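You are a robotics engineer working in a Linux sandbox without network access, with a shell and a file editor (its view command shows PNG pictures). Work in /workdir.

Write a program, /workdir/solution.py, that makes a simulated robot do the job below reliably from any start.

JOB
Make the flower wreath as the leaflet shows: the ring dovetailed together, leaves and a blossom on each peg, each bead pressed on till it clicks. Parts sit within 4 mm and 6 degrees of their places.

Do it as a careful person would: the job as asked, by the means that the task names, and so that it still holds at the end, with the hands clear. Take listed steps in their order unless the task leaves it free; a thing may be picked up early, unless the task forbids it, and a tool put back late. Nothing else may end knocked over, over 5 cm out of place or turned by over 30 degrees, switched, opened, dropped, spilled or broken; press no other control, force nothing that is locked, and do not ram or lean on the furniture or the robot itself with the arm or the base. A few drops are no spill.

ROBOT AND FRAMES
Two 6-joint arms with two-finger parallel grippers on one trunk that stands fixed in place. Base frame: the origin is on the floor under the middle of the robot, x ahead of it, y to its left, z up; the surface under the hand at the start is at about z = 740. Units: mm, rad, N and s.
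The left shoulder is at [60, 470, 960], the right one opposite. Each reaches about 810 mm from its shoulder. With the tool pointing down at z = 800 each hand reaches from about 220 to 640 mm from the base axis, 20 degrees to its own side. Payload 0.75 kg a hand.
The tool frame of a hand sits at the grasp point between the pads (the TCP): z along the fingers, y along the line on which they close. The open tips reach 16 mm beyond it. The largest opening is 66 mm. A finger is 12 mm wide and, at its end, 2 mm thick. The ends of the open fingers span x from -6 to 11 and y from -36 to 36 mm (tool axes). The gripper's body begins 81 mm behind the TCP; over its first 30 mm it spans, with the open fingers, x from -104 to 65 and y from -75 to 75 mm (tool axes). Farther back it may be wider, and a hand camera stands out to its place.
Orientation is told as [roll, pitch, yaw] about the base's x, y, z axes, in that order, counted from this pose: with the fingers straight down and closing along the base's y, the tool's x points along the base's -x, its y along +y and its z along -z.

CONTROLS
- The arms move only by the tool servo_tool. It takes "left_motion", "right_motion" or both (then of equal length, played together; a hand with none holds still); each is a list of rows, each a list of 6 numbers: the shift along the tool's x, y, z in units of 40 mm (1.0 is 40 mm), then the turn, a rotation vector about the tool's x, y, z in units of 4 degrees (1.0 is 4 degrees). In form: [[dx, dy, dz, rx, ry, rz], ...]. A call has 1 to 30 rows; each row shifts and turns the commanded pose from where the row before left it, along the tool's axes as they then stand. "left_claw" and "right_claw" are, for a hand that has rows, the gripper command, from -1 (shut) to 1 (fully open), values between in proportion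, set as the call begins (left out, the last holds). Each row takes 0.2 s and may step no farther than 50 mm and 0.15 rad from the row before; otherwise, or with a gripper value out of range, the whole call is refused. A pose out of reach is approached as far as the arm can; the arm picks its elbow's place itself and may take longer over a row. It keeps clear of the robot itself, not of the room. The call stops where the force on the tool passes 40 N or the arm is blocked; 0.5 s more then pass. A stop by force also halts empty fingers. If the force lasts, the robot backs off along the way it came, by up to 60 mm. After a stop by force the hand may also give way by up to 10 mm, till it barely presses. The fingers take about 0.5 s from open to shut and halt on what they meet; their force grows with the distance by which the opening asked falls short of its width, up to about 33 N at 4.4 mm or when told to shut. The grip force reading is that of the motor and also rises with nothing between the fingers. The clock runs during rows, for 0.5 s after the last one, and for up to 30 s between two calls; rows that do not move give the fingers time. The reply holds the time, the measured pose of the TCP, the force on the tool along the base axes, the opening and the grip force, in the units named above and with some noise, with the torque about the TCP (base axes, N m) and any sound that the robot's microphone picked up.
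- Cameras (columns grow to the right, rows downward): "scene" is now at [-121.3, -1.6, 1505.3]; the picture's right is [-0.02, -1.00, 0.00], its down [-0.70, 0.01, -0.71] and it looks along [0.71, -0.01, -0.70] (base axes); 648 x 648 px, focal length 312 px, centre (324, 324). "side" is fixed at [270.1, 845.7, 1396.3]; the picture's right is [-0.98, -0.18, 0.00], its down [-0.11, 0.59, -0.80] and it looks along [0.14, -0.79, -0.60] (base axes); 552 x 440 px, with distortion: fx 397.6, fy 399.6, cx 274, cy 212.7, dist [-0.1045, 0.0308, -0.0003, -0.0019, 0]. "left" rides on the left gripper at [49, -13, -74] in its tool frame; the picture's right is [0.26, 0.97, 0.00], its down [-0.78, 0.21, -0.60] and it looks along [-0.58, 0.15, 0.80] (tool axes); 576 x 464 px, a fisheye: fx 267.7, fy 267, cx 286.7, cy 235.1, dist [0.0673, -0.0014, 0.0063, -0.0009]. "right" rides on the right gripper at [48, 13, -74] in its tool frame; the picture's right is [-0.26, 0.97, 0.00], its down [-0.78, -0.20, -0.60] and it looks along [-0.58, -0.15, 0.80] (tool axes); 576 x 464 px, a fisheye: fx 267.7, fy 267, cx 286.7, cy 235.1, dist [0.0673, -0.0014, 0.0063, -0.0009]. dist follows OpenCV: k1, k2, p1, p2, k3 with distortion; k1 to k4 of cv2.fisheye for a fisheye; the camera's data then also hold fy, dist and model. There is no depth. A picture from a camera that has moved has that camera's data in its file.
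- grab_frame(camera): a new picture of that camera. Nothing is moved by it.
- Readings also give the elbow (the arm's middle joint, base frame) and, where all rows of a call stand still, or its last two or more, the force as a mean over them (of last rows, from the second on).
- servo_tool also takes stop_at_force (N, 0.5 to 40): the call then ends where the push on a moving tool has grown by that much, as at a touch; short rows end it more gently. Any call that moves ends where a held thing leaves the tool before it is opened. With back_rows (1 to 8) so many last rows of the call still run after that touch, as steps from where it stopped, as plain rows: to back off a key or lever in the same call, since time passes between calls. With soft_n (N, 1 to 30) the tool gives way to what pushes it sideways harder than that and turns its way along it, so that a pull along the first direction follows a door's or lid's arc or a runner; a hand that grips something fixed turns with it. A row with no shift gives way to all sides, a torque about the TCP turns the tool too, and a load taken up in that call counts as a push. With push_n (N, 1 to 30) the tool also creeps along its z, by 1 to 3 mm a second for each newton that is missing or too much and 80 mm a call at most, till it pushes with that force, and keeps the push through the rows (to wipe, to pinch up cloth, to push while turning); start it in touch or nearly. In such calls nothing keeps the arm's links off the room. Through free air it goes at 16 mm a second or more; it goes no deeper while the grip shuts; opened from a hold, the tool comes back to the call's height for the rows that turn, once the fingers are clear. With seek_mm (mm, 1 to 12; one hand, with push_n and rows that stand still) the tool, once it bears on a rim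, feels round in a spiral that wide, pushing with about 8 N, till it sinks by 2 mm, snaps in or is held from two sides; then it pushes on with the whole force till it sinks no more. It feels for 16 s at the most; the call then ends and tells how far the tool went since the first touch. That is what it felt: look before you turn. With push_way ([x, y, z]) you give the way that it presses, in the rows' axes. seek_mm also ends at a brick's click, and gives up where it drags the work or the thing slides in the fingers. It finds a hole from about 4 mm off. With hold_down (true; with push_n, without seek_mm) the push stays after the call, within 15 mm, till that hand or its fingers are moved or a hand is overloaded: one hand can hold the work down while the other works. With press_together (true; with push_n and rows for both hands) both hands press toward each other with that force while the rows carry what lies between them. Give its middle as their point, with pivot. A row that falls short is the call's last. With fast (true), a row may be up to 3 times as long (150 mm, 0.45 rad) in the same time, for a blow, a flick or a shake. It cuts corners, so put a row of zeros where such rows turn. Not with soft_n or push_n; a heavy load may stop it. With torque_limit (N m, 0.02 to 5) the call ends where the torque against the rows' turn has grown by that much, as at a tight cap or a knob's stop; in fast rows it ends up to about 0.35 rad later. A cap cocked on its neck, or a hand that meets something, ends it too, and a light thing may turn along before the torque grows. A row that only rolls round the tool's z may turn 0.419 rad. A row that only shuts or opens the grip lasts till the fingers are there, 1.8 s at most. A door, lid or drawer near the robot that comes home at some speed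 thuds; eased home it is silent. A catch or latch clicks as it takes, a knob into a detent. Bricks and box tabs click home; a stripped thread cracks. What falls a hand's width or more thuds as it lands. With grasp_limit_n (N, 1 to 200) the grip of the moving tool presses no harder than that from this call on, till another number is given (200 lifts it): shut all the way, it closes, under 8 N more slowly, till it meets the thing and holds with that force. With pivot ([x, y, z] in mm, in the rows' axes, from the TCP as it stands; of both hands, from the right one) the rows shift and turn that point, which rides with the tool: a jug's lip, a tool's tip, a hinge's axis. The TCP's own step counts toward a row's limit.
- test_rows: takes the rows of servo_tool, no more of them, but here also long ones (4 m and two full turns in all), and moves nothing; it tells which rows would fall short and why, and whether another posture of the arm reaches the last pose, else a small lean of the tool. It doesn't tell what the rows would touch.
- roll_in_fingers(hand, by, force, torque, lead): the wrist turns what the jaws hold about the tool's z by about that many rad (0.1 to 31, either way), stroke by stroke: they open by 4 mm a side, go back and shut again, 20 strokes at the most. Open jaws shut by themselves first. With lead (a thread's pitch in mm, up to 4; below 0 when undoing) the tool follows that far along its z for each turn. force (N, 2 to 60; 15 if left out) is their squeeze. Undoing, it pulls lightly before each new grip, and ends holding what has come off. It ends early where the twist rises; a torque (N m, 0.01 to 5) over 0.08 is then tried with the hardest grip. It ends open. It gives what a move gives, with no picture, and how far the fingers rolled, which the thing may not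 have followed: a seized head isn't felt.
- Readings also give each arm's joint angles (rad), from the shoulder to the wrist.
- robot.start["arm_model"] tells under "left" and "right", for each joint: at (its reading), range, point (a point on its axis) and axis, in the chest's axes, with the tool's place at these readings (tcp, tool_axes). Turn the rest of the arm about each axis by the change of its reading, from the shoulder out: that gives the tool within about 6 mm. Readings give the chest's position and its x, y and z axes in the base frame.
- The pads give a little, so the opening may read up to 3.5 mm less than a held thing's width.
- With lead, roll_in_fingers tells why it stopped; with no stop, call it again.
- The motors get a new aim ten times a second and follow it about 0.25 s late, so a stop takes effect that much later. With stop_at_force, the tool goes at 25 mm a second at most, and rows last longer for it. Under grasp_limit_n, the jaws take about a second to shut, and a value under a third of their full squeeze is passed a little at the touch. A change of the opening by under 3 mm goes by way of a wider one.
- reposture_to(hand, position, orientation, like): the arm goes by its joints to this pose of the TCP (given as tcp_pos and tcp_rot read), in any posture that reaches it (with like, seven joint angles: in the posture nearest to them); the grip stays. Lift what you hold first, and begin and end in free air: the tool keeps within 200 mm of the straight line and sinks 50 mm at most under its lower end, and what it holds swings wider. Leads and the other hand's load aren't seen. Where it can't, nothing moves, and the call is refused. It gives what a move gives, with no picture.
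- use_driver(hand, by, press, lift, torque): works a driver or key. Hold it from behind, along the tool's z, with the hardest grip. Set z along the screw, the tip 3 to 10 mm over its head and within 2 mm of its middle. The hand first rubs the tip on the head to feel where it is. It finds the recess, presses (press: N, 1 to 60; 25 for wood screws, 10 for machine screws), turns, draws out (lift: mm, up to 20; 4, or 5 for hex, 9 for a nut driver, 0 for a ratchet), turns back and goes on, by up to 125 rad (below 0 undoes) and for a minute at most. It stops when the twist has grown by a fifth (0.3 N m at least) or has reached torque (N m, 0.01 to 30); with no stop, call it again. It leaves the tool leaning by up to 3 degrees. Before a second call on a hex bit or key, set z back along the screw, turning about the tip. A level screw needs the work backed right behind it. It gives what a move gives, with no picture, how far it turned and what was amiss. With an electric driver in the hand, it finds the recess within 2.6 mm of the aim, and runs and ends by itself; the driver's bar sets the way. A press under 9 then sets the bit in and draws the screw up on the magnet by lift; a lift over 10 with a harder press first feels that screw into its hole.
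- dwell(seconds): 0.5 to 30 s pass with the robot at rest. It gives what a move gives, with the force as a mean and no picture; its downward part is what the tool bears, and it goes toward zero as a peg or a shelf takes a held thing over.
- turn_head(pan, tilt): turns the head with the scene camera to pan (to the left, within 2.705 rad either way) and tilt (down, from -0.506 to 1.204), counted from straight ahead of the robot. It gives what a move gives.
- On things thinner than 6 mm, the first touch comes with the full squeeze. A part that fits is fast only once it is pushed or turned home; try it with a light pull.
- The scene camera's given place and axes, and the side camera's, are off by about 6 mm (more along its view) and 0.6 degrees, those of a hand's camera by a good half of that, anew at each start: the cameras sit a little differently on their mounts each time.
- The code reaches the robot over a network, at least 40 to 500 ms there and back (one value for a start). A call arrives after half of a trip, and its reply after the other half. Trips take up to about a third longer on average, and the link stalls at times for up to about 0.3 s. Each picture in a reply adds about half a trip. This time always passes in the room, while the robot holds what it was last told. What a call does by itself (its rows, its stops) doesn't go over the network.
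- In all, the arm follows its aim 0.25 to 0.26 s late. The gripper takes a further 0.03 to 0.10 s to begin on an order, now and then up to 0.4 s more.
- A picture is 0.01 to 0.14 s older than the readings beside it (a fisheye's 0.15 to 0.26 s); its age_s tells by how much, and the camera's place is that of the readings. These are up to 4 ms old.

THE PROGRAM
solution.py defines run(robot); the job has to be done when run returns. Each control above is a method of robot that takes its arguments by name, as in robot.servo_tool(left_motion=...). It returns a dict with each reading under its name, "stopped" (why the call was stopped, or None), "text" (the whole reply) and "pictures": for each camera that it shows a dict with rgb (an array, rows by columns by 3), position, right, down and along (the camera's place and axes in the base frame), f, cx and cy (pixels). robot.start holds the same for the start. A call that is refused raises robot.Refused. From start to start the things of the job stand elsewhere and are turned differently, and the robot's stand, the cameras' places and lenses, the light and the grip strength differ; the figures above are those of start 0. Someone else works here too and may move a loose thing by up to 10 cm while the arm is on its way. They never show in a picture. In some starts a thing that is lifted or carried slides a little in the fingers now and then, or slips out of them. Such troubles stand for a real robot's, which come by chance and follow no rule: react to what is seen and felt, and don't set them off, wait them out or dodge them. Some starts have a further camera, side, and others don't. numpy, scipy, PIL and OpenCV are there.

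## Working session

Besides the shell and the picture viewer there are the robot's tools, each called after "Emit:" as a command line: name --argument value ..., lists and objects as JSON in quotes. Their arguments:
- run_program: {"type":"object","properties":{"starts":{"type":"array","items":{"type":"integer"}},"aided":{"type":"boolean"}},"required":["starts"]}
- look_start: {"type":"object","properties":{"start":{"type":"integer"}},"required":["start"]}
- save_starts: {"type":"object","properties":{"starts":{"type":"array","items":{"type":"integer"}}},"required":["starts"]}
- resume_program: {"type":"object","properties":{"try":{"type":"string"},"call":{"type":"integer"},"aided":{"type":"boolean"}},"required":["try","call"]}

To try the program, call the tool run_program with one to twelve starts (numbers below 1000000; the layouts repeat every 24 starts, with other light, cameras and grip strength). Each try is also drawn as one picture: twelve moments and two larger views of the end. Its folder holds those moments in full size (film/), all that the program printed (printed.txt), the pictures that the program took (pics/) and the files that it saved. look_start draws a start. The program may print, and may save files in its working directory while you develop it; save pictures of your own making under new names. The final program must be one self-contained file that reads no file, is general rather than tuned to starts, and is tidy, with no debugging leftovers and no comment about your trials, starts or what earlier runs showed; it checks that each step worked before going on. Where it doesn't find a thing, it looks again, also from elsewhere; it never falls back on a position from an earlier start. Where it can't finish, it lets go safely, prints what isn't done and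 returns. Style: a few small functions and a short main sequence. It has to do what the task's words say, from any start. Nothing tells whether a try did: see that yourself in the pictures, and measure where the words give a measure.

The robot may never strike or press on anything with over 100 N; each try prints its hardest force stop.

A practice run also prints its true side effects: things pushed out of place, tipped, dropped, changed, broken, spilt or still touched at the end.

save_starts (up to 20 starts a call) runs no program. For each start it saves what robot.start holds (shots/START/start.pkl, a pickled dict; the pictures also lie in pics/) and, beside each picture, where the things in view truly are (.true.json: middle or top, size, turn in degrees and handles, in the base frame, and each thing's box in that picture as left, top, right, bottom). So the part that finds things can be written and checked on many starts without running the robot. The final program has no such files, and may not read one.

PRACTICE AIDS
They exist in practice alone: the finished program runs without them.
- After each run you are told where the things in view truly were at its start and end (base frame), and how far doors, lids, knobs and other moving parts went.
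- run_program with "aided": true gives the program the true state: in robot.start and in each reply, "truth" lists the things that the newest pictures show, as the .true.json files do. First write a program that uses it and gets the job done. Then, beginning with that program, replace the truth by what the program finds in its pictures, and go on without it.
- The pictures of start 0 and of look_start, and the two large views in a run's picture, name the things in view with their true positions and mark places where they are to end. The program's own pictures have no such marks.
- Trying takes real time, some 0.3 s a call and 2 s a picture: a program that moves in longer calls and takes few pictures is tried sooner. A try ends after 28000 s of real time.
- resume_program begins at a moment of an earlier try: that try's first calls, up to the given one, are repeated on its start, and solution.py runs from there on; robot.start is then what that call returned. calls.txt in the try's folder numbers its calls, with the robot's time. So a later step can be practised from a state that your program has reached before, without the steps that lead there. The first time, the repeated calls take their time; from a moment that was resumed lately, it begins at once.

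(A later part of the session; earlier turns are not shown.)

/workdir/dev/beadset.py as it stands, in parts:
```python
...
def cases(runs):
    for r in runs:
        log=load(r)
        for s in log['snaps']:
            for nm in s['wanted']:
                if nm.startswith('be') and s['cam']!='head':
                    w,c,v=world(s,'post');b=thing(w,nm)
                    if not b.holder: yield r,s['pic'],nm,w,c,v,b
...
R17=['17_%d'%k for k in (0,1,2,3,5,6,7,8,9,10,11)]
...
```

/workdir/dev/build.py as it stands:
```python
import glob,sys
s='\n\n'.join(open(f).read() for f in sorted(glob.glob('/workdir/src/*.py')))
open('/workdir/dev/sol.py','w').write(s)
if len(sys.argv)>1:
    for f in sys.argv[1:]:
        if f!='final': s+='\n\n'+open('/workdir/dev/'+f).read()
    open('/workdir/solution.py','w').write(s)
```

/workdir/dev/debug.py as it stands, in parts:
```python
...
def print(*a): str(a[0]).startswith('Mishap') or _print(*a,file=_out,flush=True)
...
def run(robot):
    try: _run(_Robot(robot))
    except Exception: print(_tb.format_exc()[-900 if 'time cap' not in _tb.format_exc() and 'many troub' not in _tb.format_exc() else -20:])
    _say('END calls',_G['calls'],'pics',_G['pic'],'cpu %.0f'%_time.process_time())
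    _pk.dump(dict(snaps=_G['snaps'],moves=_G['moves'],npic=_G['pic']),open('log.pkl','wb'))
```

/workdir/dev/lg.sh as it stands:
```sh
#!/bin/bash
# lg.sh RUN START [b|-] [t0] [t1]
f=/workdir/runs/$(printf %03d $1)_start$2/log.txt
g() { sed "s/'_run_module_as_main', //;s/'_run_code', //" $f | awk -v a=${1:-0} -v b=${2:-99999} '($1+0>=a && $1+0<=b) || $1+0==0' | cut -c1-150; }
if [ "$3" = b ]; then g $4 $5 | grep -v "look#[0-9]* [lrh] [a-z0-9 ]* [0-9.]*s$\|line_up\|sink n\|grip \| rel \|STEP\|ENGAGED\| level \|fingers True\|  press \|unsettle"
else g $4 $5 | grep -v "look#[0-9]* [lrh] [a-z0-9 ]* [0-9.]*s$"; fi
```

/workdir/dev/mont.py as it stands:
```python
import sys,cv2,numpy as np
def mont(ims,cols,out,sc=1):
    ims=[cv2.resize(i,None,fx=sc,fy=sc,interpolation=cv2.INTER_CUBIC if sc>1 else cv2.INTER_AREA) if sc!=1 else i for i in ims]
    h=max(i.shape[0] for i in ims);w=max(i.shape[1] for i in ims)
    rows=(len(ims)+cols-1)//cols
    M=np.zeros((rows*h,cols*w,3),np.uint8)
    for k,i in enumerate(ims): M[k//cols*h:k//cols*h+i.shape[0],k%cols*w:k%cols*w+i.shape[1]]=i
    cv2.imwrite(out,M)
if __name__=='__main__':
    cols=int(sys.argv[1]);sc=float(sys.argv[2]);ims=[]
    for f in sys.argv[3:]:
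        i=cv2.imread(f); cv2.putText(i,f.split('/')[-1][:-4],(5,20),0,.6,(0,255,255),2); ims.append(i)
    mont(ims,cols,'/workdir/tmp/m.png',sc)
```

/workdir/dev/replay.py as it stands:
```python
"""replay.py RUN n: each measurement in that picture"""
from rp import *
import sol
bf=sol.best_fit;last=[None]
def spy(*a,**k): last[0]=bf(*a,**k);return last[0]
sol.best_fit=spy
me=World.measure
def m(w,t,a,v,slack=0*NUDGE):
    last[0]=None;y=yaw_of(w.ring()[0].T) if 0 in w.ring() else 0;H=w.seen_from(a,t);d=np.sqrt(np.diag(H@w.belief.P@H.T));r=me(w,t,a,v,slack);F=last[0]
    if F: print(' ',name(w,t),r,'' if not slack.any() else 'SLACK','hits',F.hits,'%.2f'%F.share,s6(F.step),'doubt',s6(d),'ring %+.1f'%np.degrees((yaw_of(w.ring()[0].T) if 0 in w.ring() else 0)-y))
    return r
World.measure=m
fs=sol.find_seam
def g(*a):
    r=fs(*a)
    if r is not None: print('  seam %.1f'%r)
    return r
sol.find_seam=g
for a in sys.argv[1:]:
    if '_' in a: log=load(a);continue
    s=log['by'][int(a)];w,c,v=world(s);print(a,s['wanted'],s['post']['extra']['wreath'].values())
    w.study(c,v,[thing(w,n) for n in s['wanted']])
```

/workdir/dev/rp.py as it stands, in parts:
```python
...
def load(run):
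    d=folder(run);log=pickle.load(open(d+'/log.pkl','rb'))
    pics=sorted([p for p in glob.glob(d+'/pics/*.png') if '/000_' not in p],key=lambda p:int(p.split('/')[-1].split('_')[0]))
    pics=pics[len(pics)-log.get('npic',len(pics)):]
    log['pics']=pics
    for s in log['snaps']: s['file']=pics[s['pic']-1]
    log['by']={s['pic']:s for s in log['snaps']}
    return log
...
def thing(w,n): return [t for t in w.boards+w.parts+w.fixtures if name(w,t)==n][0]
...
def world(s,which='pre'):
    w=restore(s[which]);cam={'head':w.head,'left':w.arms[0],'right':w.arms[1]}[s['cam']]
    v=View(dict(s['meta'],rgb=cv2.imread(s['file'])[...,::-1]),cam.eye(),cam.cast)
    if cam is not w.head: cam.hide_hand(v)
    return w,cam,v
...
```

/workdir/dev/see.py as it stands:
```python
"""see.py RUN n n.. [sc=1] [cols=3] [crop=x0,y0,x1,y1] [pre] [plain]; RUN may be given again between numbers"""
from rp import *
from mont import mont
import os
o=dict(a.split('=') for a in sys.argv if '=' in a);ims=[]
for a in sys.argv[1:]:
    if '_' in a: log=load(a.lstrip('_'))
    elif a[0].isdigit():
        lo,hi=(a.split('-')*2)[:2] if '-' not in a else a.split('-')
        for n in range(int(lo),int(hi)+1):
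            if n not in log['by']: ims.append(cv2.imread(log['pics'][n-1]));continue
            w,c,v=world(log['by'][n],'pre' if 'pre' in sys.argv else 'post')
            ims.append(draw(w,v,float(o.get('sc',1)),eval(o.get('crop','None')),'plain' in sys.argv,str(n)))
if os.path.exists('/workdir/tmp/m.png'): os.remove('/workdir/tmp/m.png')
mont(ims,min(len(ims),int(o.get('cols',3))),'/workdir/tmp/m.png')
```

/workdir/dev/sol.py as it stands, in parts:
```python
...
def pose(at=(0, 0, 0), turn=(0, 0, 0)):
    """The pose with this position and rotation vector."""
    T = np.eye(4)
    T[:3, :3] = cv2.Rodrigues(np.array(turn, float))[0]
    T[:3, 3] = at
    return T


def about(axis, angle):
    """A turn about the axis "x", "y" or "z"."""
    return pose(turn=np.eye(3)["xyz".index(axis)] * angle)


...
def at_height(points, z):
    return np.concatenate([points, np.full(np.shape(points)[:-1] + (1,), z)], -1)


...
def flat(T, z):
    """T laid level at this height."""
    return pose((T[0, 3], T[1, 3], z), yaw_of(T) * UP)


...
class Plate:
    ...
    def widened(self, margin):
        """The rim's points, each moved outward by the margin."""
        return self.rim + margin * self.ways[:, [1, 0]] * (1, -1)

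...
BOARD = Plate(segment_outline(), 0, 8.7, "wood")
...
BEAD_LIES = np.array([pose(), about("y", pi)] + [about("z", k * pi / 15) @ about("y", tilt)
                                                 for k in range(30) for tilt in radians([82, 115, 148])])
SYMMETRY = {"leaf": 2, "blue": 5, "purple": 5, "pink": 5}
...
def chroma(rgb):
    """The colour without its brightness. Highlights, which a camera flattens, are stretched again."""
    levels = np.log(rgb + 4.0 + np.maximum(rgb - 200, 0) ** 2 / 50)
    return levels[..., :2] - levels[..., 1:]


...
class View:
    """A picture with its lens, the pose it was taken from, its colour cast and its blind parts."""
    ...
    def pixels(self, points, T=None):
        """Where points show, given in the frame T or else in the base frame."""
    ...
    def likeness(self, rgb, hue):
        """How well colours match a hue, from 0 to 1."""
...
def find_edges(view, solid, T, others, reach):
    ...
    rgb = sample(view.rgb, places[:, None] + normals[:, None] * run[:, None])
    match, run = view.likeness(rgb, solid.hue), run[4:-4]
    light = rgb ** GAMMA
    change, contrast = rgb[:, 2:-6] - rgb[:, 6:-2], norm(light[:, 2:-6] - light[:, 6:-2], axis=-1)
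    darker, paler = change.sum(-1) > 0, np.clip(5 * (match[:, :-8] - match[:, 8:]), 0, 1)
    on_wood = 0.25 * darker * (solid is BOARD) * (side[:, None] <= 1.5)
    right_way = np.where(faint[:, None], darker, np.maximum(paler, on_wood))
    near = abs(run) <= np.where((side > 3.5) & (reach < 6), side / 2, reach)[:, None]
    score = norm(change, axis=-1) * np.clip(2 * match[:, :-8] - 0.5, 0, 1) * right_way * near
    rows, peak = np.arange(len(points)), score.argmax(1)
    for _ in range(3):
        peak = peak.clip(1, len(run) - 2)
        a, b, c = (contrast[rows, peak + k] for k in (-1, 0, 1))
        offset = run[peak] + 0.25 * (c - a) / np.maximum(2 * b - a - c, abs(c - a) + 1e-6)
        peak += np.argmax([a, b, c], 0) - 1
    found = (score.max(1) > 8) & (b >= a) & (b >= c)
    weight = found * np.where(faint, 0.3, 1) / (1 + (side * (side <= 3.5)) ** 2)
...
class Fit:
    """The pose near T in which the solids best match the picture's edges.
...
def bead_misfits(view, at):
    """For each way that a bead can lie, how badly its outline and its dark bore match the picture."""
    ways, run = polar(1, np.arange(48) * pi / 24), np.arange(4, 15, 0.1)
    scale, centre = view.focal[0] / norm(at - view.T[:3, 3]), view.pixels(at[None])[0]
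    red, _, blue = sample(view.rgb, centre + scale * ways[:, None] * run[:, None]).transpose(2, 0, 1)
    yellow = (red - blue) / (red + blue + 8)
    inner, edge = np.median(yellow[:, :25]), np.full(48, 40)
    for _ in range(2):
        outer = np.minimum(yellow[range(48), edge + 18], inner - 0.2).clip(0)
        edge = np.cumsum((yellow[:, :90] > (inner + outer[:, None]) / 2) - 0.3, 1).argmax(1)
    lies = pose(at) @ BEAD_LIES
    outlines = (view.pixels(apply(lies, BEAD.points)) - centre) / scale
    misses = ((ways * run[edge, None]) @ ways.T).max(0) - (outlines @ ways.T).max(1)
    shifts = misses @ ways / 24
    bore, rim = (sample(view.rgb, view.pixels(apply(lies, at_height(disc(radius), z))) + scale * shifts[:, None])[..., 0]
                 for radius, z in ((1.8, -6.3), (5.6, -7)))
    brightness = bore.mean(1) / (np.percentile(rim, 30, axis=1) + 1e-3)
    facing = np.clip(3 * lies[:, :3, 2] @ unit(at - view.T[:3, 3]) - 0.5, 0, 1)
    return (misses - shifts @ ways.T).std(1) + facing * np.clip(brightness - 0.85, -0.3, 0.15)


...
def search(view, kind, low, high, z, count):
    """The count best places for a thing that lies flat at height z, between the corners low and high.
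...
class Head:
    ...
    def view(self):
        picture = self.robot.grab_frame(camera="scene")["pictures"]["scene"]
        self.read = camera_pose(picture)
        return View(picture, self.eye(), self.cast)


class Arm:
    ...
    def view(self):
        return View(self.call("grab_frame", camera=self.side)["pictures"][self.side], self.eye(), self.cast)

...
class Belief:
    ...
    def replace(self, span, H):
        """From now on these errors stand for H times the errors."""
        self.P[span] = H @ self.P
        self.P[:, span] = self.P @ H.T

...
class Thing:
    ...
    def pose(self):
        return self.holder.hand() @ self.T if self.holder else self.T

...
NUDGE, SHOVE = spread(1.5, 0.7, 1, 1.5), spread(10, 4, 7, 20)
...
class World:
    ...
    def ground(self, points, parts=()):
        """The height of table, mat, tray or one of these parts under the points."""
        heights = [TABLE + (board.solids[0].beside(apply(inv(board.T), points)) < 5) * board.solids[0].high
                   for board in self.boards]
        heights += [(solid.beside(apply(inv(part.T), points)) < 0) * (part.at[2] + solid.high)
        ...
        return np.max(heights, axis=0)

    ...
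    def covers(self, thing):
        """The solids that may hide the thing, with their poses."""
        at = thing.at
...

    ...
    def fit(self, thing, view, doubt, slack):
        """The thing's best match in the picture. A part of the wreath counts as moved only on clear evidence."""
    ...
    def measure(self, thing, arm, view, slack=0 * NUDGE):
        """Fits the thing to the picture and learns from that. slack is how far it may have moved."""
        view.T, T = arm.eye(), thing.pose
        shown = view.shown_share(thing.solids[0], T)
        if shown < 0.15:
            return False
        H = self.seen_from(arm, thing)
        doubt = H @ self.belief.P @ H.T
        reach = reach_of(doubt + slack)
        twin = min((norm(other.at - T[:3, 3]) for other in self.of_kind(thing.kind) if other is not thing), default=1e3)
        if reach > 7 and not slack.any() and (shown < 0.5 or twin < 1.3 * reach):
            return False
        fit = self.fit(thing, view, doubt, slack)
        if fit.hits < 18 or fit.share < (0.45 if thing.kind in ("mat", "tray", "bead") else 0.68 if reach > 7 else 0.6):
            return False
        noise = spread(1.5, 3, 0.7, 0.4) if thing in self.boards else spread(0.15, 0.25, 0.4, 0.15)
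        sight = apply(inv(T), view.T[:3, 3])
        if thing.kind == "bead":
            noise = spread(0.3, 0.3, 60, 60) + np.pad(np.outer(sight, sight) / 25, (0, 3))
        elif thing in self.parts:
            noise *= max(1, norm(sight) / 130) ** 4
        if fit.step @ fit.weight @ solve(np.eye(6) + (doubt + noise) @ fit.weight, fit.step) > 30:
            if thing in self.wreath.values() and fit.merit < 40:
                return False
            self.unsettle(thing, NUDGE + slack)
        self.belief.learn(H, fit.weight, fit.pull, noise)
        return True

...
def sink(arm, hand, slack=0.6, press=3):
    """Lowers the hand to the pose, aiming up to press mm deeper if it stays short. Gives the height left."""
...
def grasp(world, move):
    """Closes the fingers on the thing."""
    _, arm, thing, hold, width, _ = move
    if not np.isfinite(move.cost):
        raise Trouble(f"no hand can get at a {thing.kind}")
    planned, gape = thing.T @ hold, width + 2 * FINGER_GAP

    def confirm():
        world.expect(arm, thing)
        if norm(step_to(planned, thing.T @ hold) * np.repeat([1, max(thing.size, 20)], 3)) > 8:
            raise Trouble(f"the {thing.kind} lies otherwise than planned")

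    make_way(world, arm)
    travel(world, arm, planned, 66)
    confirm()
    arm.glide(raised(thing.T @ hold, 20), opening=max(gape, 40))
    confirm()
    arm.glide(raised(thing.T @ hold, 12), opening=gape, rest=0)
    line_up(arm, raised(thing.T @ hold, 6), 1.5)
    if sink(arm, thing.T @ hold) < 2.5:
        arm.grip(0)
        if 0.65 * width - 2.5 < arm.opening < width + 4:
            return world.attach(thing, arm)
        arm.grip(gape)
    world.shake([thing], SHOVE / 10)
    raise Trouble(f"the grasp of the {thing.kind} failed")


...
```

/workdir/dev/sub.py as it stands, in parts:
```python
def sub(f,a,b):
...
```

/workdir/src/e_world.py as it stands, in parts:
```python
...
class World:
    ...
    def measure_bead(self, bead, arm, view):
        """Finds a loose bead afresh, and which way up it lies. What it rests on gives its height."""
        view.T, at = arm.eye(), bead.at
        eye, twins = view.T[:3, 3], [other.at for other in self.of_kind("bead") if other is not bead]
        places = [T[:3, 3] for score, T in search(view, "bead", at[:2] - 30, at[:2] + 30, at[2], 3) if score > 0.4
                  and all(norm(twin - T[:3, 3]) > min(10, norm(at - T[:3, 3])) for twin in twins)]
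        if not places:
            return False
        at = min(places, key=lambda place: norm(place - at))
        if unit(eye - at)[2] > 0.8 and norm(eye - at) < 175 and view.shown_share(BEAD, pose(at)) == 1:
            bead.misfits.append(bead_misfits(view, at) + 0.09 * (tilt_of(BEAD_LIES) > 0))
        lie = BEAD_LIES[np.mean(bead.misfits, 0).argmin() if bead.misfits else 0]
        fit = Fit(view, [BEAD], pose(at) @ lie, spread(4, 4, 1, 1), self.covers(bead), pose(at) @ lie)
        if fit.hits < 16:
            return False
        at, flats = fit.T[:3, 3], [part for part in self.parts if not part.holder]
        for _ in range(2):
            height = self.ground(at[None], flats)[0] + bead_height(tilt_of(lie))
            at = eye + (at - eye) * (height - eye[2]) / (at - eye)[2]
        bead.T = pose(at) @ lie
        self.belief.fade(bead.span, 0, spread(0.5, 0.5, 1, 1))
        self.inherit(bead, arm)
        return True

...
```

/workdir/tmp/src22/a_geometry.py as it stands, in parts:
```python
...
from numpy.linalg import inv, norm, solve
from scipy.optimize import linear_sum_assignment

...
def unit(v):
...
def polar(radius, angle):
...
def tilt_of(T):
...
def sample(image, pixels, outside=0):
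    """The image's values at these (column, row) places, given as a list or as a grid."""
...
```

```bash
cd /workdir && sed -n 1,22p src/a_geometry.py && cat > dev/e1.py <<'E'
from sub import *
sub('c','''    ways, run = polar(1, np.arange(48) * pi / 24), np.arange(4, 15, 0.1)
''','''    ways, run = polar(1, np.arange(48) * pi / 24), np.arange(5.5, 12.5, 0.1)
''')
sub('c','''    red, _, blue = sample(view.rgb, centre + scale * ways[:, None] * run[:, None]).transpose(2, 0, 1)
    yellow = (red - blue) / (red + blue + 8)
    inner, edge = np.median(yellow[:, :25]), np.full(48, 40)
    for _ in range(2):
        outer = np.minimum(yellow[range(48), edge + 18], inner - 0.2).clip(0)
        edge = np.cumsum((yellow[:, :90] > (inner + outer[:, None]) / 2) - 0.3, 1).argmax(1)
''','''    yellow = sample(view.rgb, centre + scale * ways[:, None] * run[:, None]) @ (0.5, 0.5, -1)
    fall = -gaussian_filter(yellow, (0, 1), order=(0, 1), mode="nearest")
    rough = median_filter(gaussian_filter(fall, 1, mode=("wrap", "nearest")).argmax(1), 5, mode="wrap")
    edge = (fall * (abs(run - run[rough, None]) < 0.6)).argmax(1)
''')
sub('a',"from scipy.optimize","from scipy.ndimage import gaussian_filter, median_filter\nfrom scipy.optimize")
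E
python3 dev/e1.py; python3 dev/build.py debug.py; cat > dev/t_x.py <<'E'
from beadset import *
keep=pickle.load(open('/workdir/tmp/beadkeep.pkl','rb'));up=[];ly=[]
for r,n,nm,w,c,v,b in cases(R17):
    if (r,n,nm) not in keep: continue
    sc,P=search(v,'bead',b.at[:2]-8,b.at[:2]+8,b.at[2],1)[0];at=P[:3,3];eye=v.T[:3,3]
    if sc<.5 or not(unit(eye - at)[2] > 0.8 and norm(eye - at) < 175): continue
    m=bead_misfits(v,at);e=m[0]-m[1:].min()-.09
    tip=(r,nm) in(('17_0','be2'),('17_0','be3'),('17_10','be0'),('17_1','be3')) and n!=28
    (ly if tip else up).append(e)
    if tip: k=m.argmin();print(r,n,nm,'%.2f tilt %.0f az %.0f'%(e,np.degrees(tilt_of(BEAD_LIES[k])),np.degrees(np.arctan2(BEAD_LIES[k][1,2],BEAD_LIES[k][0,2]))))
print(len(up),np.sort(up)[-6:])
for r,n,a,file,meta,T,cast,at in pickle.load(open('tmp/beads.pkl','rb')):
    m=bead_misfits(View(dict(meta,rgb=cv2.imread(file)[...,::-1]),T,cast),at);k=m.argmin()
    if m[0]-m[k]>.09: print('%s#%d %s t%.0f az%.0f'%(r,n,a,np.degrees(tilt_of(BEAD_LIES[k])),np.degrees(np.arctan2(BEAD_LIES[k][1,2],BEAD_LIES[k][0,2]))),end='; ')
E
python3 dev/t_x.py
```

```text
"""Makes the flower wreath.

The head camera finds the parts. The hand cameras then follow their edges, and one Kalman
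filter keeps the poses of all parts together with the errors of the arms' readings.
Lengths are in mm and angles in rad; a pose is a 4 x 4 matrix.
"""
import collections
import functools
import itertools
import re

import cv2
import numpy as np
from numpy import pi, radians
from numpy.linalg import inv, norm, solve
from scipy.optimize import linear_sum_assignment

UP = np.array([0.0, 0.0, 1.0])


# ---------------------------------------------------------------------------- geometry

17_0 15 be2 0.65 tilt 148 az -108
17_0 16 be3 0.20 tilt 82 az 156
17_0 19 be2 0.40 tilt 148 az -108
17_0 20 be2 0.40 tilt 148 az -108
17_0 23 be2 0.16 tilt 82 az 24
17_0 24 be2 0.23 tilt 82 az 24
17_0 25 be2 0.21 tilt 82 az 24
17_0 26 be2 0.12 tilt 82 az 24
17_1 17 be3 0.13 tilt 82 az 144
17_10 14 be0 0.25 tilt 82 az 108
17_10 19 be0 0.09 tilt 82 az 120
17_10 20 be0 0.24 tilt 82 az 120
44 [-0.12 -0.05 -0.02  0.01  0.02  0.04]
20_1#179 be4 t82 az144; 20_1#180 be4 t82 az144; 20_1#181 be4 t82 az144; 21_19#159 be3 t82 az-24; 21_19#160 be3 t82 az-24; 21_19#161 be3 t82 az-24; 21_19#169 be4 t82 az96; 21_19#170 be4 t82 az96; 21_19#171 be4 t82 az96; 21_19#172 be4 t82 az96; 21_19#196 be4 t82 az60; 21_19#205 be4 t82 az60; 21_19#213 be4 t82 az72; 21_19#236 be4 t82 az72; 21_19#237 be4 t82 az72; 21_20#161 be2 t82 az168; 21_20#169 be2 t82 az168; 21_20#170 be2 t82 az168; 21_20#172 be2 t82 az120; 21_20#173 be2 t82 az120; 21_20#174 be2 t82 az120; 
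```

```bash
cd /workdir && sed -i 's/+ 0.09 \* (tilt_of(BEAD_LIES) > 0)/+ 0.11 * (tilt_of(BEAD_LIES) > 0)/' src/e_world.py && python3 dev/build.py debug.py && dev/lg.sh 21 22 b 0 1900 | sed 's/PICK call [0-9]*/PICK/;s/ at \[.*\] to/ to/' | cut -c1-120 | tail -32; python3 dev/replay.py 21_22 118 | head; cat dev/edges.py | head -8
```

```text
 429 PICK se2 right cost 3.8 w42 (355.1 103.6 750.0 y90.2 t0.6) lean -22 to (345.8 -162.7 743.0 y-121.8 t0.0)
 460 STOPPED stopped in row 3 (right hand): the held thing left the tool; the commanded pose is now the measured one
 460 TEXT stopped in row 3 (right hand): the held thing left the tool; the commanded pose is now the measured one
 460 TROUBLE the right arm stopped: stopped in row 3 (right hand): the held thing left the tool; the commanded pose is n
 463 GATHER {'segment'}
 479 NEW se4(353.0 100.0 748.4 y88.0 t1.6)
 479 gathered, lacking set()
 479 PICK se3 left cost 4.7 w42 (623.3 252.0 744.5 y-171.1 t10.2) lean 27 to (326.0 -26.0 743.0 y150.0 t0.0)
 486  look#55 l be4 se1 se4 tr0 MISS se3 0.5s
 486 TROUBLE the segment does not show where it was ['handle', 'grasp', 'confirm', 'expect', 'miss']
 490 GATHER {'segment'}
 739 gathered, lacking {'segment'}
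 739 PICK se3 right cost 3.9 w42 (352.4 100.9 749.5 y87.9 t0.5) lean -22 to (345.2 -162.5 743.0 y-121.8 t0.0)
 768  look#86 r bo0 le0 ma0 MISS se3 0.6s
 780 PUT se3 (344.6 -162.3 742.9 y-121.6 t0.0) 0[-0.4 -0.9 -0.2|0.1 -0.0 -0.2]
 780 PICK se1 left cost 2.4 w42 (354.7 184.1 749.9 y89.7 t0.2) lean 21 to (299.3 -78.8 743.0 y178.4 t0.0)
 874 PUT se1 (300.6 -81.9 742.9 y178.0 t0.0) 5[0.1 -0.1 0.2|-0.1 0.0 0.1]
 874 GATHER {'segment'}
 972 NEW se4(621.2 253.2 746.0 y-170.2 t10.3)
 972 gathered, lacking set()
 972 PICK se4 left cost 6.7 w42 (621.2 253.2 746.0 y-170.2 t10.3) lean 33 to (350.6 0.1 743.0 y118.6 t0.0)
 988  look#118 l be4 tr0 MISS se4 0.4s
 988 TROUBLE the segment does not show where it was ['handle', 'grasp', 'confirm', 'expect', 'miss']
 991 GATHER {'segment'}
1266 gathered, lacking {'segment'}
1266 GATHER {'segment'}
1486 gathered, lacking {'segment'}
1486 GATHER {'segment'}
1700 gathered, lacking {'segment'}
1700 GATHER {'segment'}
timeError: time cap

118 ['se4'] dict_values(['bo0', 'se0', 'se2', 'se3', 'se1'])
  se4 False  hits 119 0.56 [0.74 -0.03 0.49|0.92 -0.11 -0.83] doubt [1.17 1.24 1.41|1.15 1.11 0.58] ring +0.0
  be4 True  hits 26 0.90 [1.91 -1.42 1.09|1.10 -1.94 0.04] doubt [1.14 1.06 1.19|1.05 1.05 1.04] ring -0.0
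  se2 False  hits 58 0.39 [0.10 -3.31 -0.27|-0.20 -0.04 -1.50] doubt [0.80 1.65 1.72|0.29 0.31 0.42] ring +0.0
  tr0 True  hits 265 0.96 [0.20 -0.07 1.02|-0.33 -0.03 0.15] doubt [0.83 0.79 1.14|0.26 0.26 0.23] ring +0.0
  se4 False  hits 121 0.57 [1.24 -0.17 0.53|0.88 -0.03 -0.79] doubt [0.81 0.96 1.32|1.14 1.10 0.55] ring +0.0
  se2 False  hits 59 0.39 [0.24 -2.12 -0.46|-0.16 -0.06 -0.96] doubt [0.77 1.33 1.57|0.28 0.29 0.40] ring +0.0
  se4 False SLACK hits 122 0.57 [1.26 -0.19 0.51|1.06 -0.16 -0.79] doubt [0.81 0.96 1.32|1.14 1.10 0.55] ring +0.0
  se2 False SLACK hits 62 0.33 [-1.35 10.84 -1.31|0.05 -1.16 6.25] doubt [0.77 1.33 1.57|0.28 0.29 0.40] ring +0.0
"""edges.py RUN n thing ... : found edges of that thing's first fit -> tmp/m.png"""
from rp import *
import sol
fe=sol.find_edges;rec=[]
def spy(*a): r=fe(*a);rec.append(r);return r
sol.find_edges=spy
ims=[];A=sys.argv[1:]
for r,n,nm in zip(A[::3],A[1::3],A[2::3]):
```

```bash
cd /workdir && python3 dev/edges.py 21_22 118 se4 21_22 55 se3 21_22 86 se3; tail -12 dev/edges.py
```

```text
    def m(w,x,a,v,slack=0*NUDGE):
        rec.clear();o=me(w,x,a,v,slack)
        if x is t and not got: got.extend(rec[-sum(bool(s.hue) for s in t.solids):])
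        return o
    World.measure=m;w.study(c,v,[thing(w,n) for n in s['wanted']]);World.measure=me
    P=np.vstack([g[2] for g in got]);mid=(P.max(0)+P.min(0))/2;h=int(np.ptp(P,axis=0).max()/2+12);sc=210/h
    M=np.float32([[sc,0,210-mid[0]*sc],[0,sc,210-mid[1]*sc]]);im=cv2.warpAffine(np.uint8(v.rgb[...,::-1]),M,(420,420),flags=cv2.INTER_CUBIC)
    for g in got:
        for p,wt,nd in zip(*g[2:]): cv2.circle(im,tuple(np.int32((p-mid)*sc+210.5)),1,(0,0,255) if wt==0 else (0,255,0) if nd else (255,128,0),-1)
    ims.append(im)
ims+=[0*ims[0]]*(-len(ims)%3)
cv2.imwrite('tmp/m.png',np.vstack([np.hstack(ims[i:i+3]) for i in range(0,len(ims),3)]))
```

View /workdir/tmp/m.png

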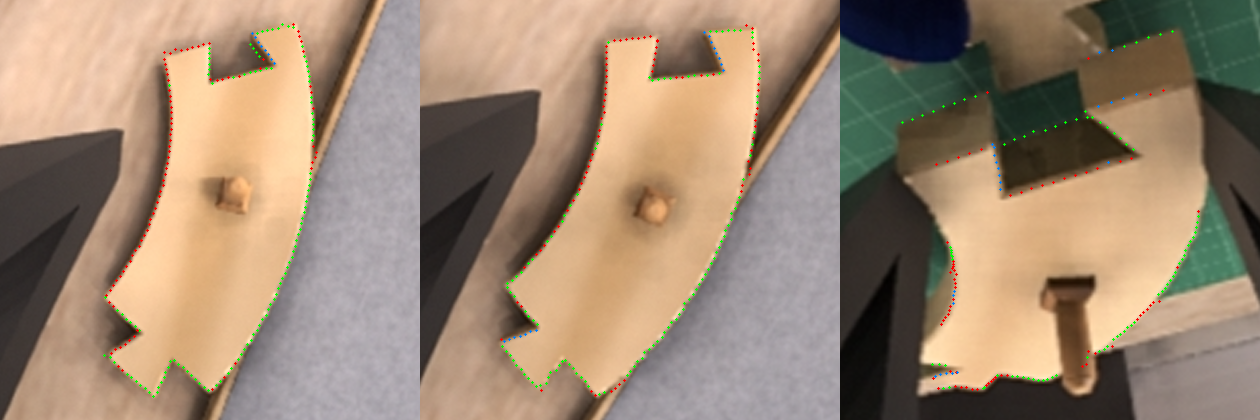

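```bash
cd /workdir && cat > dev/t_x.py <<'E'
from rp import *
for r,n,a in (('21_22',118,'se4'),('21_22',86,'se3'),('21_13',37,None),('21_20',35,None)):
    log=load(r);s=log['by'][n];w,c,v=world(s);t=thing(w,a or s['wanted'][0]);print(r,v.cast)
    P=at_height(BOARD.widened(-2.5)[::28],8.7);rgb=sample(v.rgb,v.pixels(P,t.pose));out=sample(v.rgb,v.pixels(at_height(BOARD.widened(3)[::28],8.7),t.pose))
    for x,y in zip(rgb,out): print('  ',x.round(),chroma(x)-v.cast,'%.2f'%v.likeness(x,'wood'),y.round(),'%.2f'%v.likeness(y,'wood'))
E
python3 dev/t_x.py
```

```text
21_22 [ 0.03 -0.04]
   [234. 192. 150.] [0.26 0.28] 0.54 [181. 145. 112.] 0.71
   [230. 186. 142.] [0.25 0.3 ] 0.62 [137. 132. 136.] 0.01
   [255. 216. 170.] [0.31 0.3 ] 0.49 [115.  91.  74.] 0.51
   [232. 184. 136.] [0.28 0.33] 0.68 [87. 71. 60.] 0.46
   [252. 204. 156.] [0.37 0.3 ] 0.41 [199. 165. 138.] 0.47
   [255. 209. 162.] [0.37 0.29] 0.37 [109.  88.  75.] 0.36
   [241. 198. 155.] [0.29 0.28] 0.46 [137. 109.  82.] 0.77
   [216. 170. 121.] [0.22 0.37] 0.93 [133. 107.  89.] 0.46
21_22 [ 0.01 -0.04]
   [222. 197. 163.] [0.14 0.23] 0.57 [42. 28. 17.] 1.00
   [254. 218. 174.] [0.31 0.29] 0.47 [197. 167. 141.] 0.47
   [206. 170. 135.] [0.18 0.27] 0.65 [73. 61. 52.] 0.43
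   [183. 150. 115.] [0.18 0.3 ] 0.74 [48. 38. 22.] 0.93
   [161. 134. 105.] [0.17 0.28] 0.70 [88. 72. 48.] 0.87
   [244. 204. 159.] [0.3  0.29] 0.49 [126. 107.  76.] 0.70
   [246. 202. 156.] [0.33 0.3 ] 0.46 [173. 138.  99.] 0.96
   [253. 215. 170.] [0.33 0.29] 0.45 [53. 37. 24.] 0.99
21_13 [0.04 0.05]
   [218. 198. 154.] [0.09 0.2 ] 0.43 [76. 59. 41.] 0.64
   [254. 222. 161.] [0.26 0.31] 0.66 [116.  86.  59.] 0.72
   [236. 192. 132.] [0.27 0.31] 0.65 [80. 62. 44.] 0.59
   [225. 175. 111.] [0.26 0.39] 0.96 [51. 45. 41.] 0.00
   [234. 185. 119.] [0.28 0.38] 0.86 [146. 137. 128.] 0.02
   [254. 219. 158.] [0.27 0.3 ] 0.60 [147. 136. 126.] 0.04
   [255. 229. 169.] [0.21 0.32] 0.77 [253. 221. 163.] 0.59
   [243. 192. 123.] [0.33 0.38] 0.79 [80. 70. 63.] 0.00
21_20 [-0.05 -0.07]
   [226. 199. 162.] [0.23 0.27] 0.56 [182. 163. 140.] 0.50
   [221. 194. 152.] [0.21 0.31] 0.73 [114. 102.  86.] 0.56
   [219. 196. 157.] [0.19 0.29] 0.69 [98. 87. 75.] 0.49
   [202. 172. 127.] [0.21 0.36] 0.95 [89. 77. 63.] 0.56
   [217. 191. 151.] [0.2 0.3] 0.73 [30. 24. 17.] 0.85
   [212. 187. 149.] [0.19 0.29] 0.73 [108.  94.  80.] 0.47
   [233. 207. 167.] [0.25 0.28] 0.57 [222. 200. 165.] 0.58
   [217. 184. 136.] [0.24 0.36] 0.88 [68. 59. 49.] 0.55
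```

```bash
cd /workdir && cat > dev/t_share.py <<'E'
"""share of wanted segments (positives) and of displaced ones (negatives) under variants of find_edges"""
from rp import *
import inspect as I, sol
rng=np.random.default_rng(0);D=[]
for k in range(12,24):
    log=load('21_%d'%k);S=[s for s in log['snaps'] if s['wanted'] and s['wanted'][0][:2] in('se','bo') and (s['wanted'][0] in s['seen'] or (k,s['pic']) in((22,118),(22,55),(22,86),(22,40),(13,37),(20,35)))]
    for s in [s for s in S if s['wanted'][0] not in s['seen']]+S[::1+len(S)//14]:
        w,c,v=world(s,'post');t=thing(w,s['wanted'][0]);D.append(('%d#%d'%(k,s['pic']),v,t.solids,t.pose,w.covers(t),[pose((*polar(60,a),0))@flat(t.pose,741)@about('z',2*a) for a in rng.uniform(0,7,2)]))
src=I.getsource(sol.find_edges);ch=I.getsource(sol.chroma)
def trial(*subs):
    s=src+'\n'+ch
    for a,b in subs: assert a in s,a;s=s.replace(a,b)
    exec(s,vars(sol))
    p=np.array([Fit(v,so,T,NUDGE,cv).share for _,v,so,T,cv,_ in D]);n=np.array([F.share*(F.hits>=18) for _,v,so,T,cv,N in D for T in N for F in [Fit(v,so,T,SHOVE/4,cv)]])
    print([b for a,b in subs],'pos',np.percentile(p,[0,2,10,50]),[D[i][0] for i in np.argsort(p)[:4]],'neg',np.sort(n)[-5:],flush=True)
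exec(sys.argv[1])
E
python3 dev/t_share.py 'trial();trial(("max(1) > 8","max(1) > 4"));trial(("** 2 / 50","** 2 / 100"))' > tmp/o1 & python3 dev/t_share.py 'a=("2 * match[:, :-8] - 0.5","3 * match[:, :-8] - 0.6");trial(a);trial(a,("max(1) > 8","max(1) > 6"));trial(a,("max(1) > 8","max(1) > 6"),("** 2 / 50","** 2 / 80"))'; wait; cat tmp/o1
```

```text
['3 * match[:, :-8] - 0.6'] pos [0.66 0.76 0.85 0.94] ['22#118', '22#55', '22#55', '21#28'] neg [0.29 0.29 0.33 0.37 0.44]
['3 * match[:, :-8] - 0.6', 'max(1) > 6'] pos [0.66 0.72 0.85 0.94] ['22#118', '22#55', '22#55', '23#106'] neg [0.32 0.33 0.34 0.34 0.43]
['3 * match[:, :-8] - 0.6', 'max(1) > 6', '** 2 / 80'] pos [0.72 0.74 0.86 0.94] ['22#118', '23#106', '22#55', '22#55'] neg [0.32 0.32 0.33 0.39 0.43]
[] pos [0.56 0.66 0.84 0.93] ['22#118', '22#55', '22#55', '22#86'] neg [0.26 0.28 0.29 0.3  0.44]
['max(1) > 4'] pos [0.6  0.68 0.84 0.93] ['22#118', '22#55', '22#55', '20#40'] neg [0.36 0.36 0.36 0.36 0.43]
['** 2 / 100'] pos [0.7  0.74 0.84 0.93] ['22#118', '19#56', '22#55', '22#55'] neg [0.28 0.28 0.29 0.34 0.44]
```

```bash
cd /workdir && cat > dev/e1.py <<'E'
from sub import *
sub('c',"np.clip(2 * match[:, :-8] - 0.5, 0, 1) * right_way","np.clip((2 + (solid is BOARD)) * match[:, :-8] - 0.5, 0, 1) * right_way")
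sub('e','''        if fit.hits < 18 or fit.share < (0.45 if thing.kind in ("mat", "tray", "bead") else 0.68 if reach > 7 else 0.6):
''','''        lenient = thing.kind in ("mat", "tray", "bead") or slack.any() and norm(fit.step[:3]) < 3
        if fit.hits < 18 or fit.share < (0.47 if lenient else 0.68 if reach > 7 else 0.6):
''')
sub('g','''    if sink(arm, thing.T @ hold) < 2.5:
''','''    thin = thing.kind in SYMMETRY and thing.at[2] < world.ground(thing.at[None])[0] + 3
    if sink(arm, thing.T @ hold, -1.5 if thin else 0.6) < 2.5:
''')
sub('g','''"""Closes the fingers on the thing."""''','''"""Closes the fingers on the thing. For felt that lies flat, they first go down to the ground."""''')
E
python3 dev/e1.py; python3 dev/build.py debug.py; dev/lg.sh 21 14 - 1030 1400 | grep "PUT\|STRAI\|level\|PICK\|TROUB" | sed 's/PICK call [0-9]*/PICK/;s/ at \[.*\] to/ to/' | cut -c1-110; grep -B3 "PUT pu" runs/021_start14/log.txt | grep "look#" | cut -c1-16
```

```text
1034 TROUBLE the right arm stopped: stopped in row 1 (right hand): the force on the tool passed its limit at 4
1038 PICK pu0 right cost 1.0 w50 (441.6 -488.0 760.0 y20.8 t0.0) lean 21 to (402.5 -1.6 757.0 y-99.9 t0.0)
1062 TROUBLE the right arm stopped: stopped in row 17 (right hand): the held thing left the tool; the commande
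1067 PICK pu1 right cost 1.4 w50 (557.2 -377.1 753.7 y2.4 t1.1) lean 12 to (402.5 -1.6 757.0 y44.1 t0.0)
1097 PUT pu1 (401.1 0.4 760.0 y44.5 t0.2) 2[-0.7 -0.1 2.9|-0.0 -0.1 -0.0]
1097 STRAIGHTEN pu1
1097 PICK pu1 right cost 1.2 w50 (401.1 0.4 760.0 y44.5 t0.2) lean 21 to (401.1 0.4 760.0 y116.5 t0.2)
1114 PUT pu1 (401.0 1.5 760.0 y44.8 t0.3) 2[0.5 0.2 2.9|0.1 -0.3 0.1]
1114 STRAIGHTEN pu1
1114 PICK pu1 right cost 1.3 w50 (401.0 1.5 760.0 y44.8 t0.3) lean 21 to (401.0 1.5 760.0 y116.8 t0.3)
1129 PUT pu1 (401.0 -0.5 759.9 y44.5 t0.5) 2[-0.3 -0.6 3.0|0.1 -0.4 -0.6]
1129 STRAIGHTEN pu1
1129 PICK pu1 right cost 1.2 w50 (401.0 -0.5 759.9 y44.5 t0.5) lean 21 to (401.0 -0.5 759.9 y116.5 t0.5)
1144 PUT pu1 (401.1 -1.4 760.0 y45.2 t0.7) 2[0.2 -0.7 3.0|-0.3 -0.8 -0.0]
1144 STRAIGHTEN pu1
1144 PICK pu1 right cost 1.2 w50 (401.1 -1.4 760.0 y45.2 t0.7) lean 22 to (401.1 -1.4 760.0 y117.2 t0.7)
1158 PUT pu1 (400.8 -2.9 760.0 y44.9 t0.3) 2[0.1 -0.5 3.1|-0.2 -0.4 -0.6]
1158 PICK pi0 right cost 0.6 w50 (490.7 -404.7 760.0 y-2.0 t0.0) lean -0 to (349.2 -81.7 757.0 y105.3 t0.0)
1202  level pi0 0.5 t0.3
1202 PUT pi0 (349.9 -81.6 757.2 y105.9 t0.0) 3[-0.0 0.5 0.1|0.0 0.0 0.5]
1202 PICK pu0 right cost 0.1 w50 (596.9 -401.9 759.9 y46.9 t0.0) lean -0 to (394.8 -164.7 757.0 y-49.9 t0.0)
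1207 TROUBLE the purple lies otherwise than planned ['build', 'advance', 'handle', 'grasp', 'confirm']
1210 PICK pu0 right cost -0.9 w50 (593.9 -402.0 761.2 y37.8 t24.7) lean -5 to (394.8 -164.7 757.0 y-49.9 t0.0)
1238  level pu0 0.6 t0.5
1238 PUT pu0 (394.9 -165.3 757.1 y-49.9 t0.0) 4[-0.1 0.8 0.4|-0.5 0.1 -0.3]
1238 PICK bl1 right cost 0.8 w50 (543.7 -482.3 760.0 y24.1 t0.0) lean 0 to (490.0 -170.1 757.0 y153.1 t0.0)
1269  level bl1 0.2 t0.2
1269 PUT bl1 (490.9 -169.6 757.1 y153.1 t0.0) 5[-0.6 -0.1 0.6|-0.1 -0.1 -0.5]
1282 PICK be0 left cost 2.1 w16 (324.4 245.7 757.0 y0.0 t0.0) lean 30 to (496.2 -5.5 770.0 y178.6 t0.0)
1318 PUT be0 (498.4 -4.4 779.8 y0.0 t0.0) 1[0.2 1.1 10.0|-0.5 0.6 2.5]
1331 PICK be1 left cost 1.1 w16 (465.5 276.1 757.0 y0.0 t0.0) lean 21 to (402.5 -1.1 770.0 y117.4 t0.0)
1371 PUT be1 (402.2 0.3 779.9 y0.0 t0.0) 2[0.8 1.2 10.0|-0.2 -0.2 2.4]
1383 PICK be3 left cost 2.1 w16 (585.2 334.6 757.0 y0.0 t0.0) lean 21 to (350.2 -81.1 770.0 y-62.6 t0.0)
1097  look#171 r
1114  look#174 r
1129  look#177 r
1144  look#180 r
1158  look#183 r
1238  look#196 r
```

```bash
cd /workdir && python3 - <<'E'
import sys;sys.path.insert(0,'dev')
from rp import *
log=load('21_14')
for n in range(160,200):
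    s=log['by'].get(n)
    if s and n in(166,167,171,190,199): print(n,s['wanted'],[(t['name'][:9],t['centre'],t['tilt']) for t in s['truth'] if 'bloss' in t['name'] or 'flower' in t['name']][:4])
E
python3 dev/see.py 21_14 166 167 168 171 190 191 cols=3 plain crop=130,60,450,340 sc=1.4
```

```text
166 ['pu1'] [('felt blos', [538.0, -493.0, 763.0], 0), ('felt blos', [587.0, -412.0, 766.0], 31), ('felt blos', [486.0, -412.0, 763.0], 0), ('felt blos', [552.0, -383.0, 753.0], 179)]
167 ['pu1'] [('felt blos', [538.0, -493.0, 763.0], 0), ('felt blos', [587.0, -412.0, 766.0], 31), ('felt blos', [486.0, -412.0, 763.0], 0), ('felt blos', [552.0, -383.0, 753.0], 179)]
171 ['pu1'] [('felt blos', [538.0, -493.0, 763.0], 0), ('felt blos', [587.0, -413.0, 765.0], 25), ('felt blos', [486.0, -412.0, 763.0], 0), ('felt blos', [400.0, -9.0, 760.0], 180)]
190 ['pu0'] [('felt blos', [538.0, -493.0, 763.0], 0), ('felt blos', [587.0, -413.0, 765.0], 25), ('felt blos', [347.0, -90.0, 760.0], 0), ('felt blos', [401.0, -11.0, 760.0], 180)]
199 ['bl1'] [('felt blos', [482.0, -180.0, 808.0], 1), ('felt blos', [394.0, -176.0, 760.0], 0), ('felt blos', [347.0, -90.0, 760.0], 0), ('felt blos', [401.0, -11.0, 760.0], 180)]
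```

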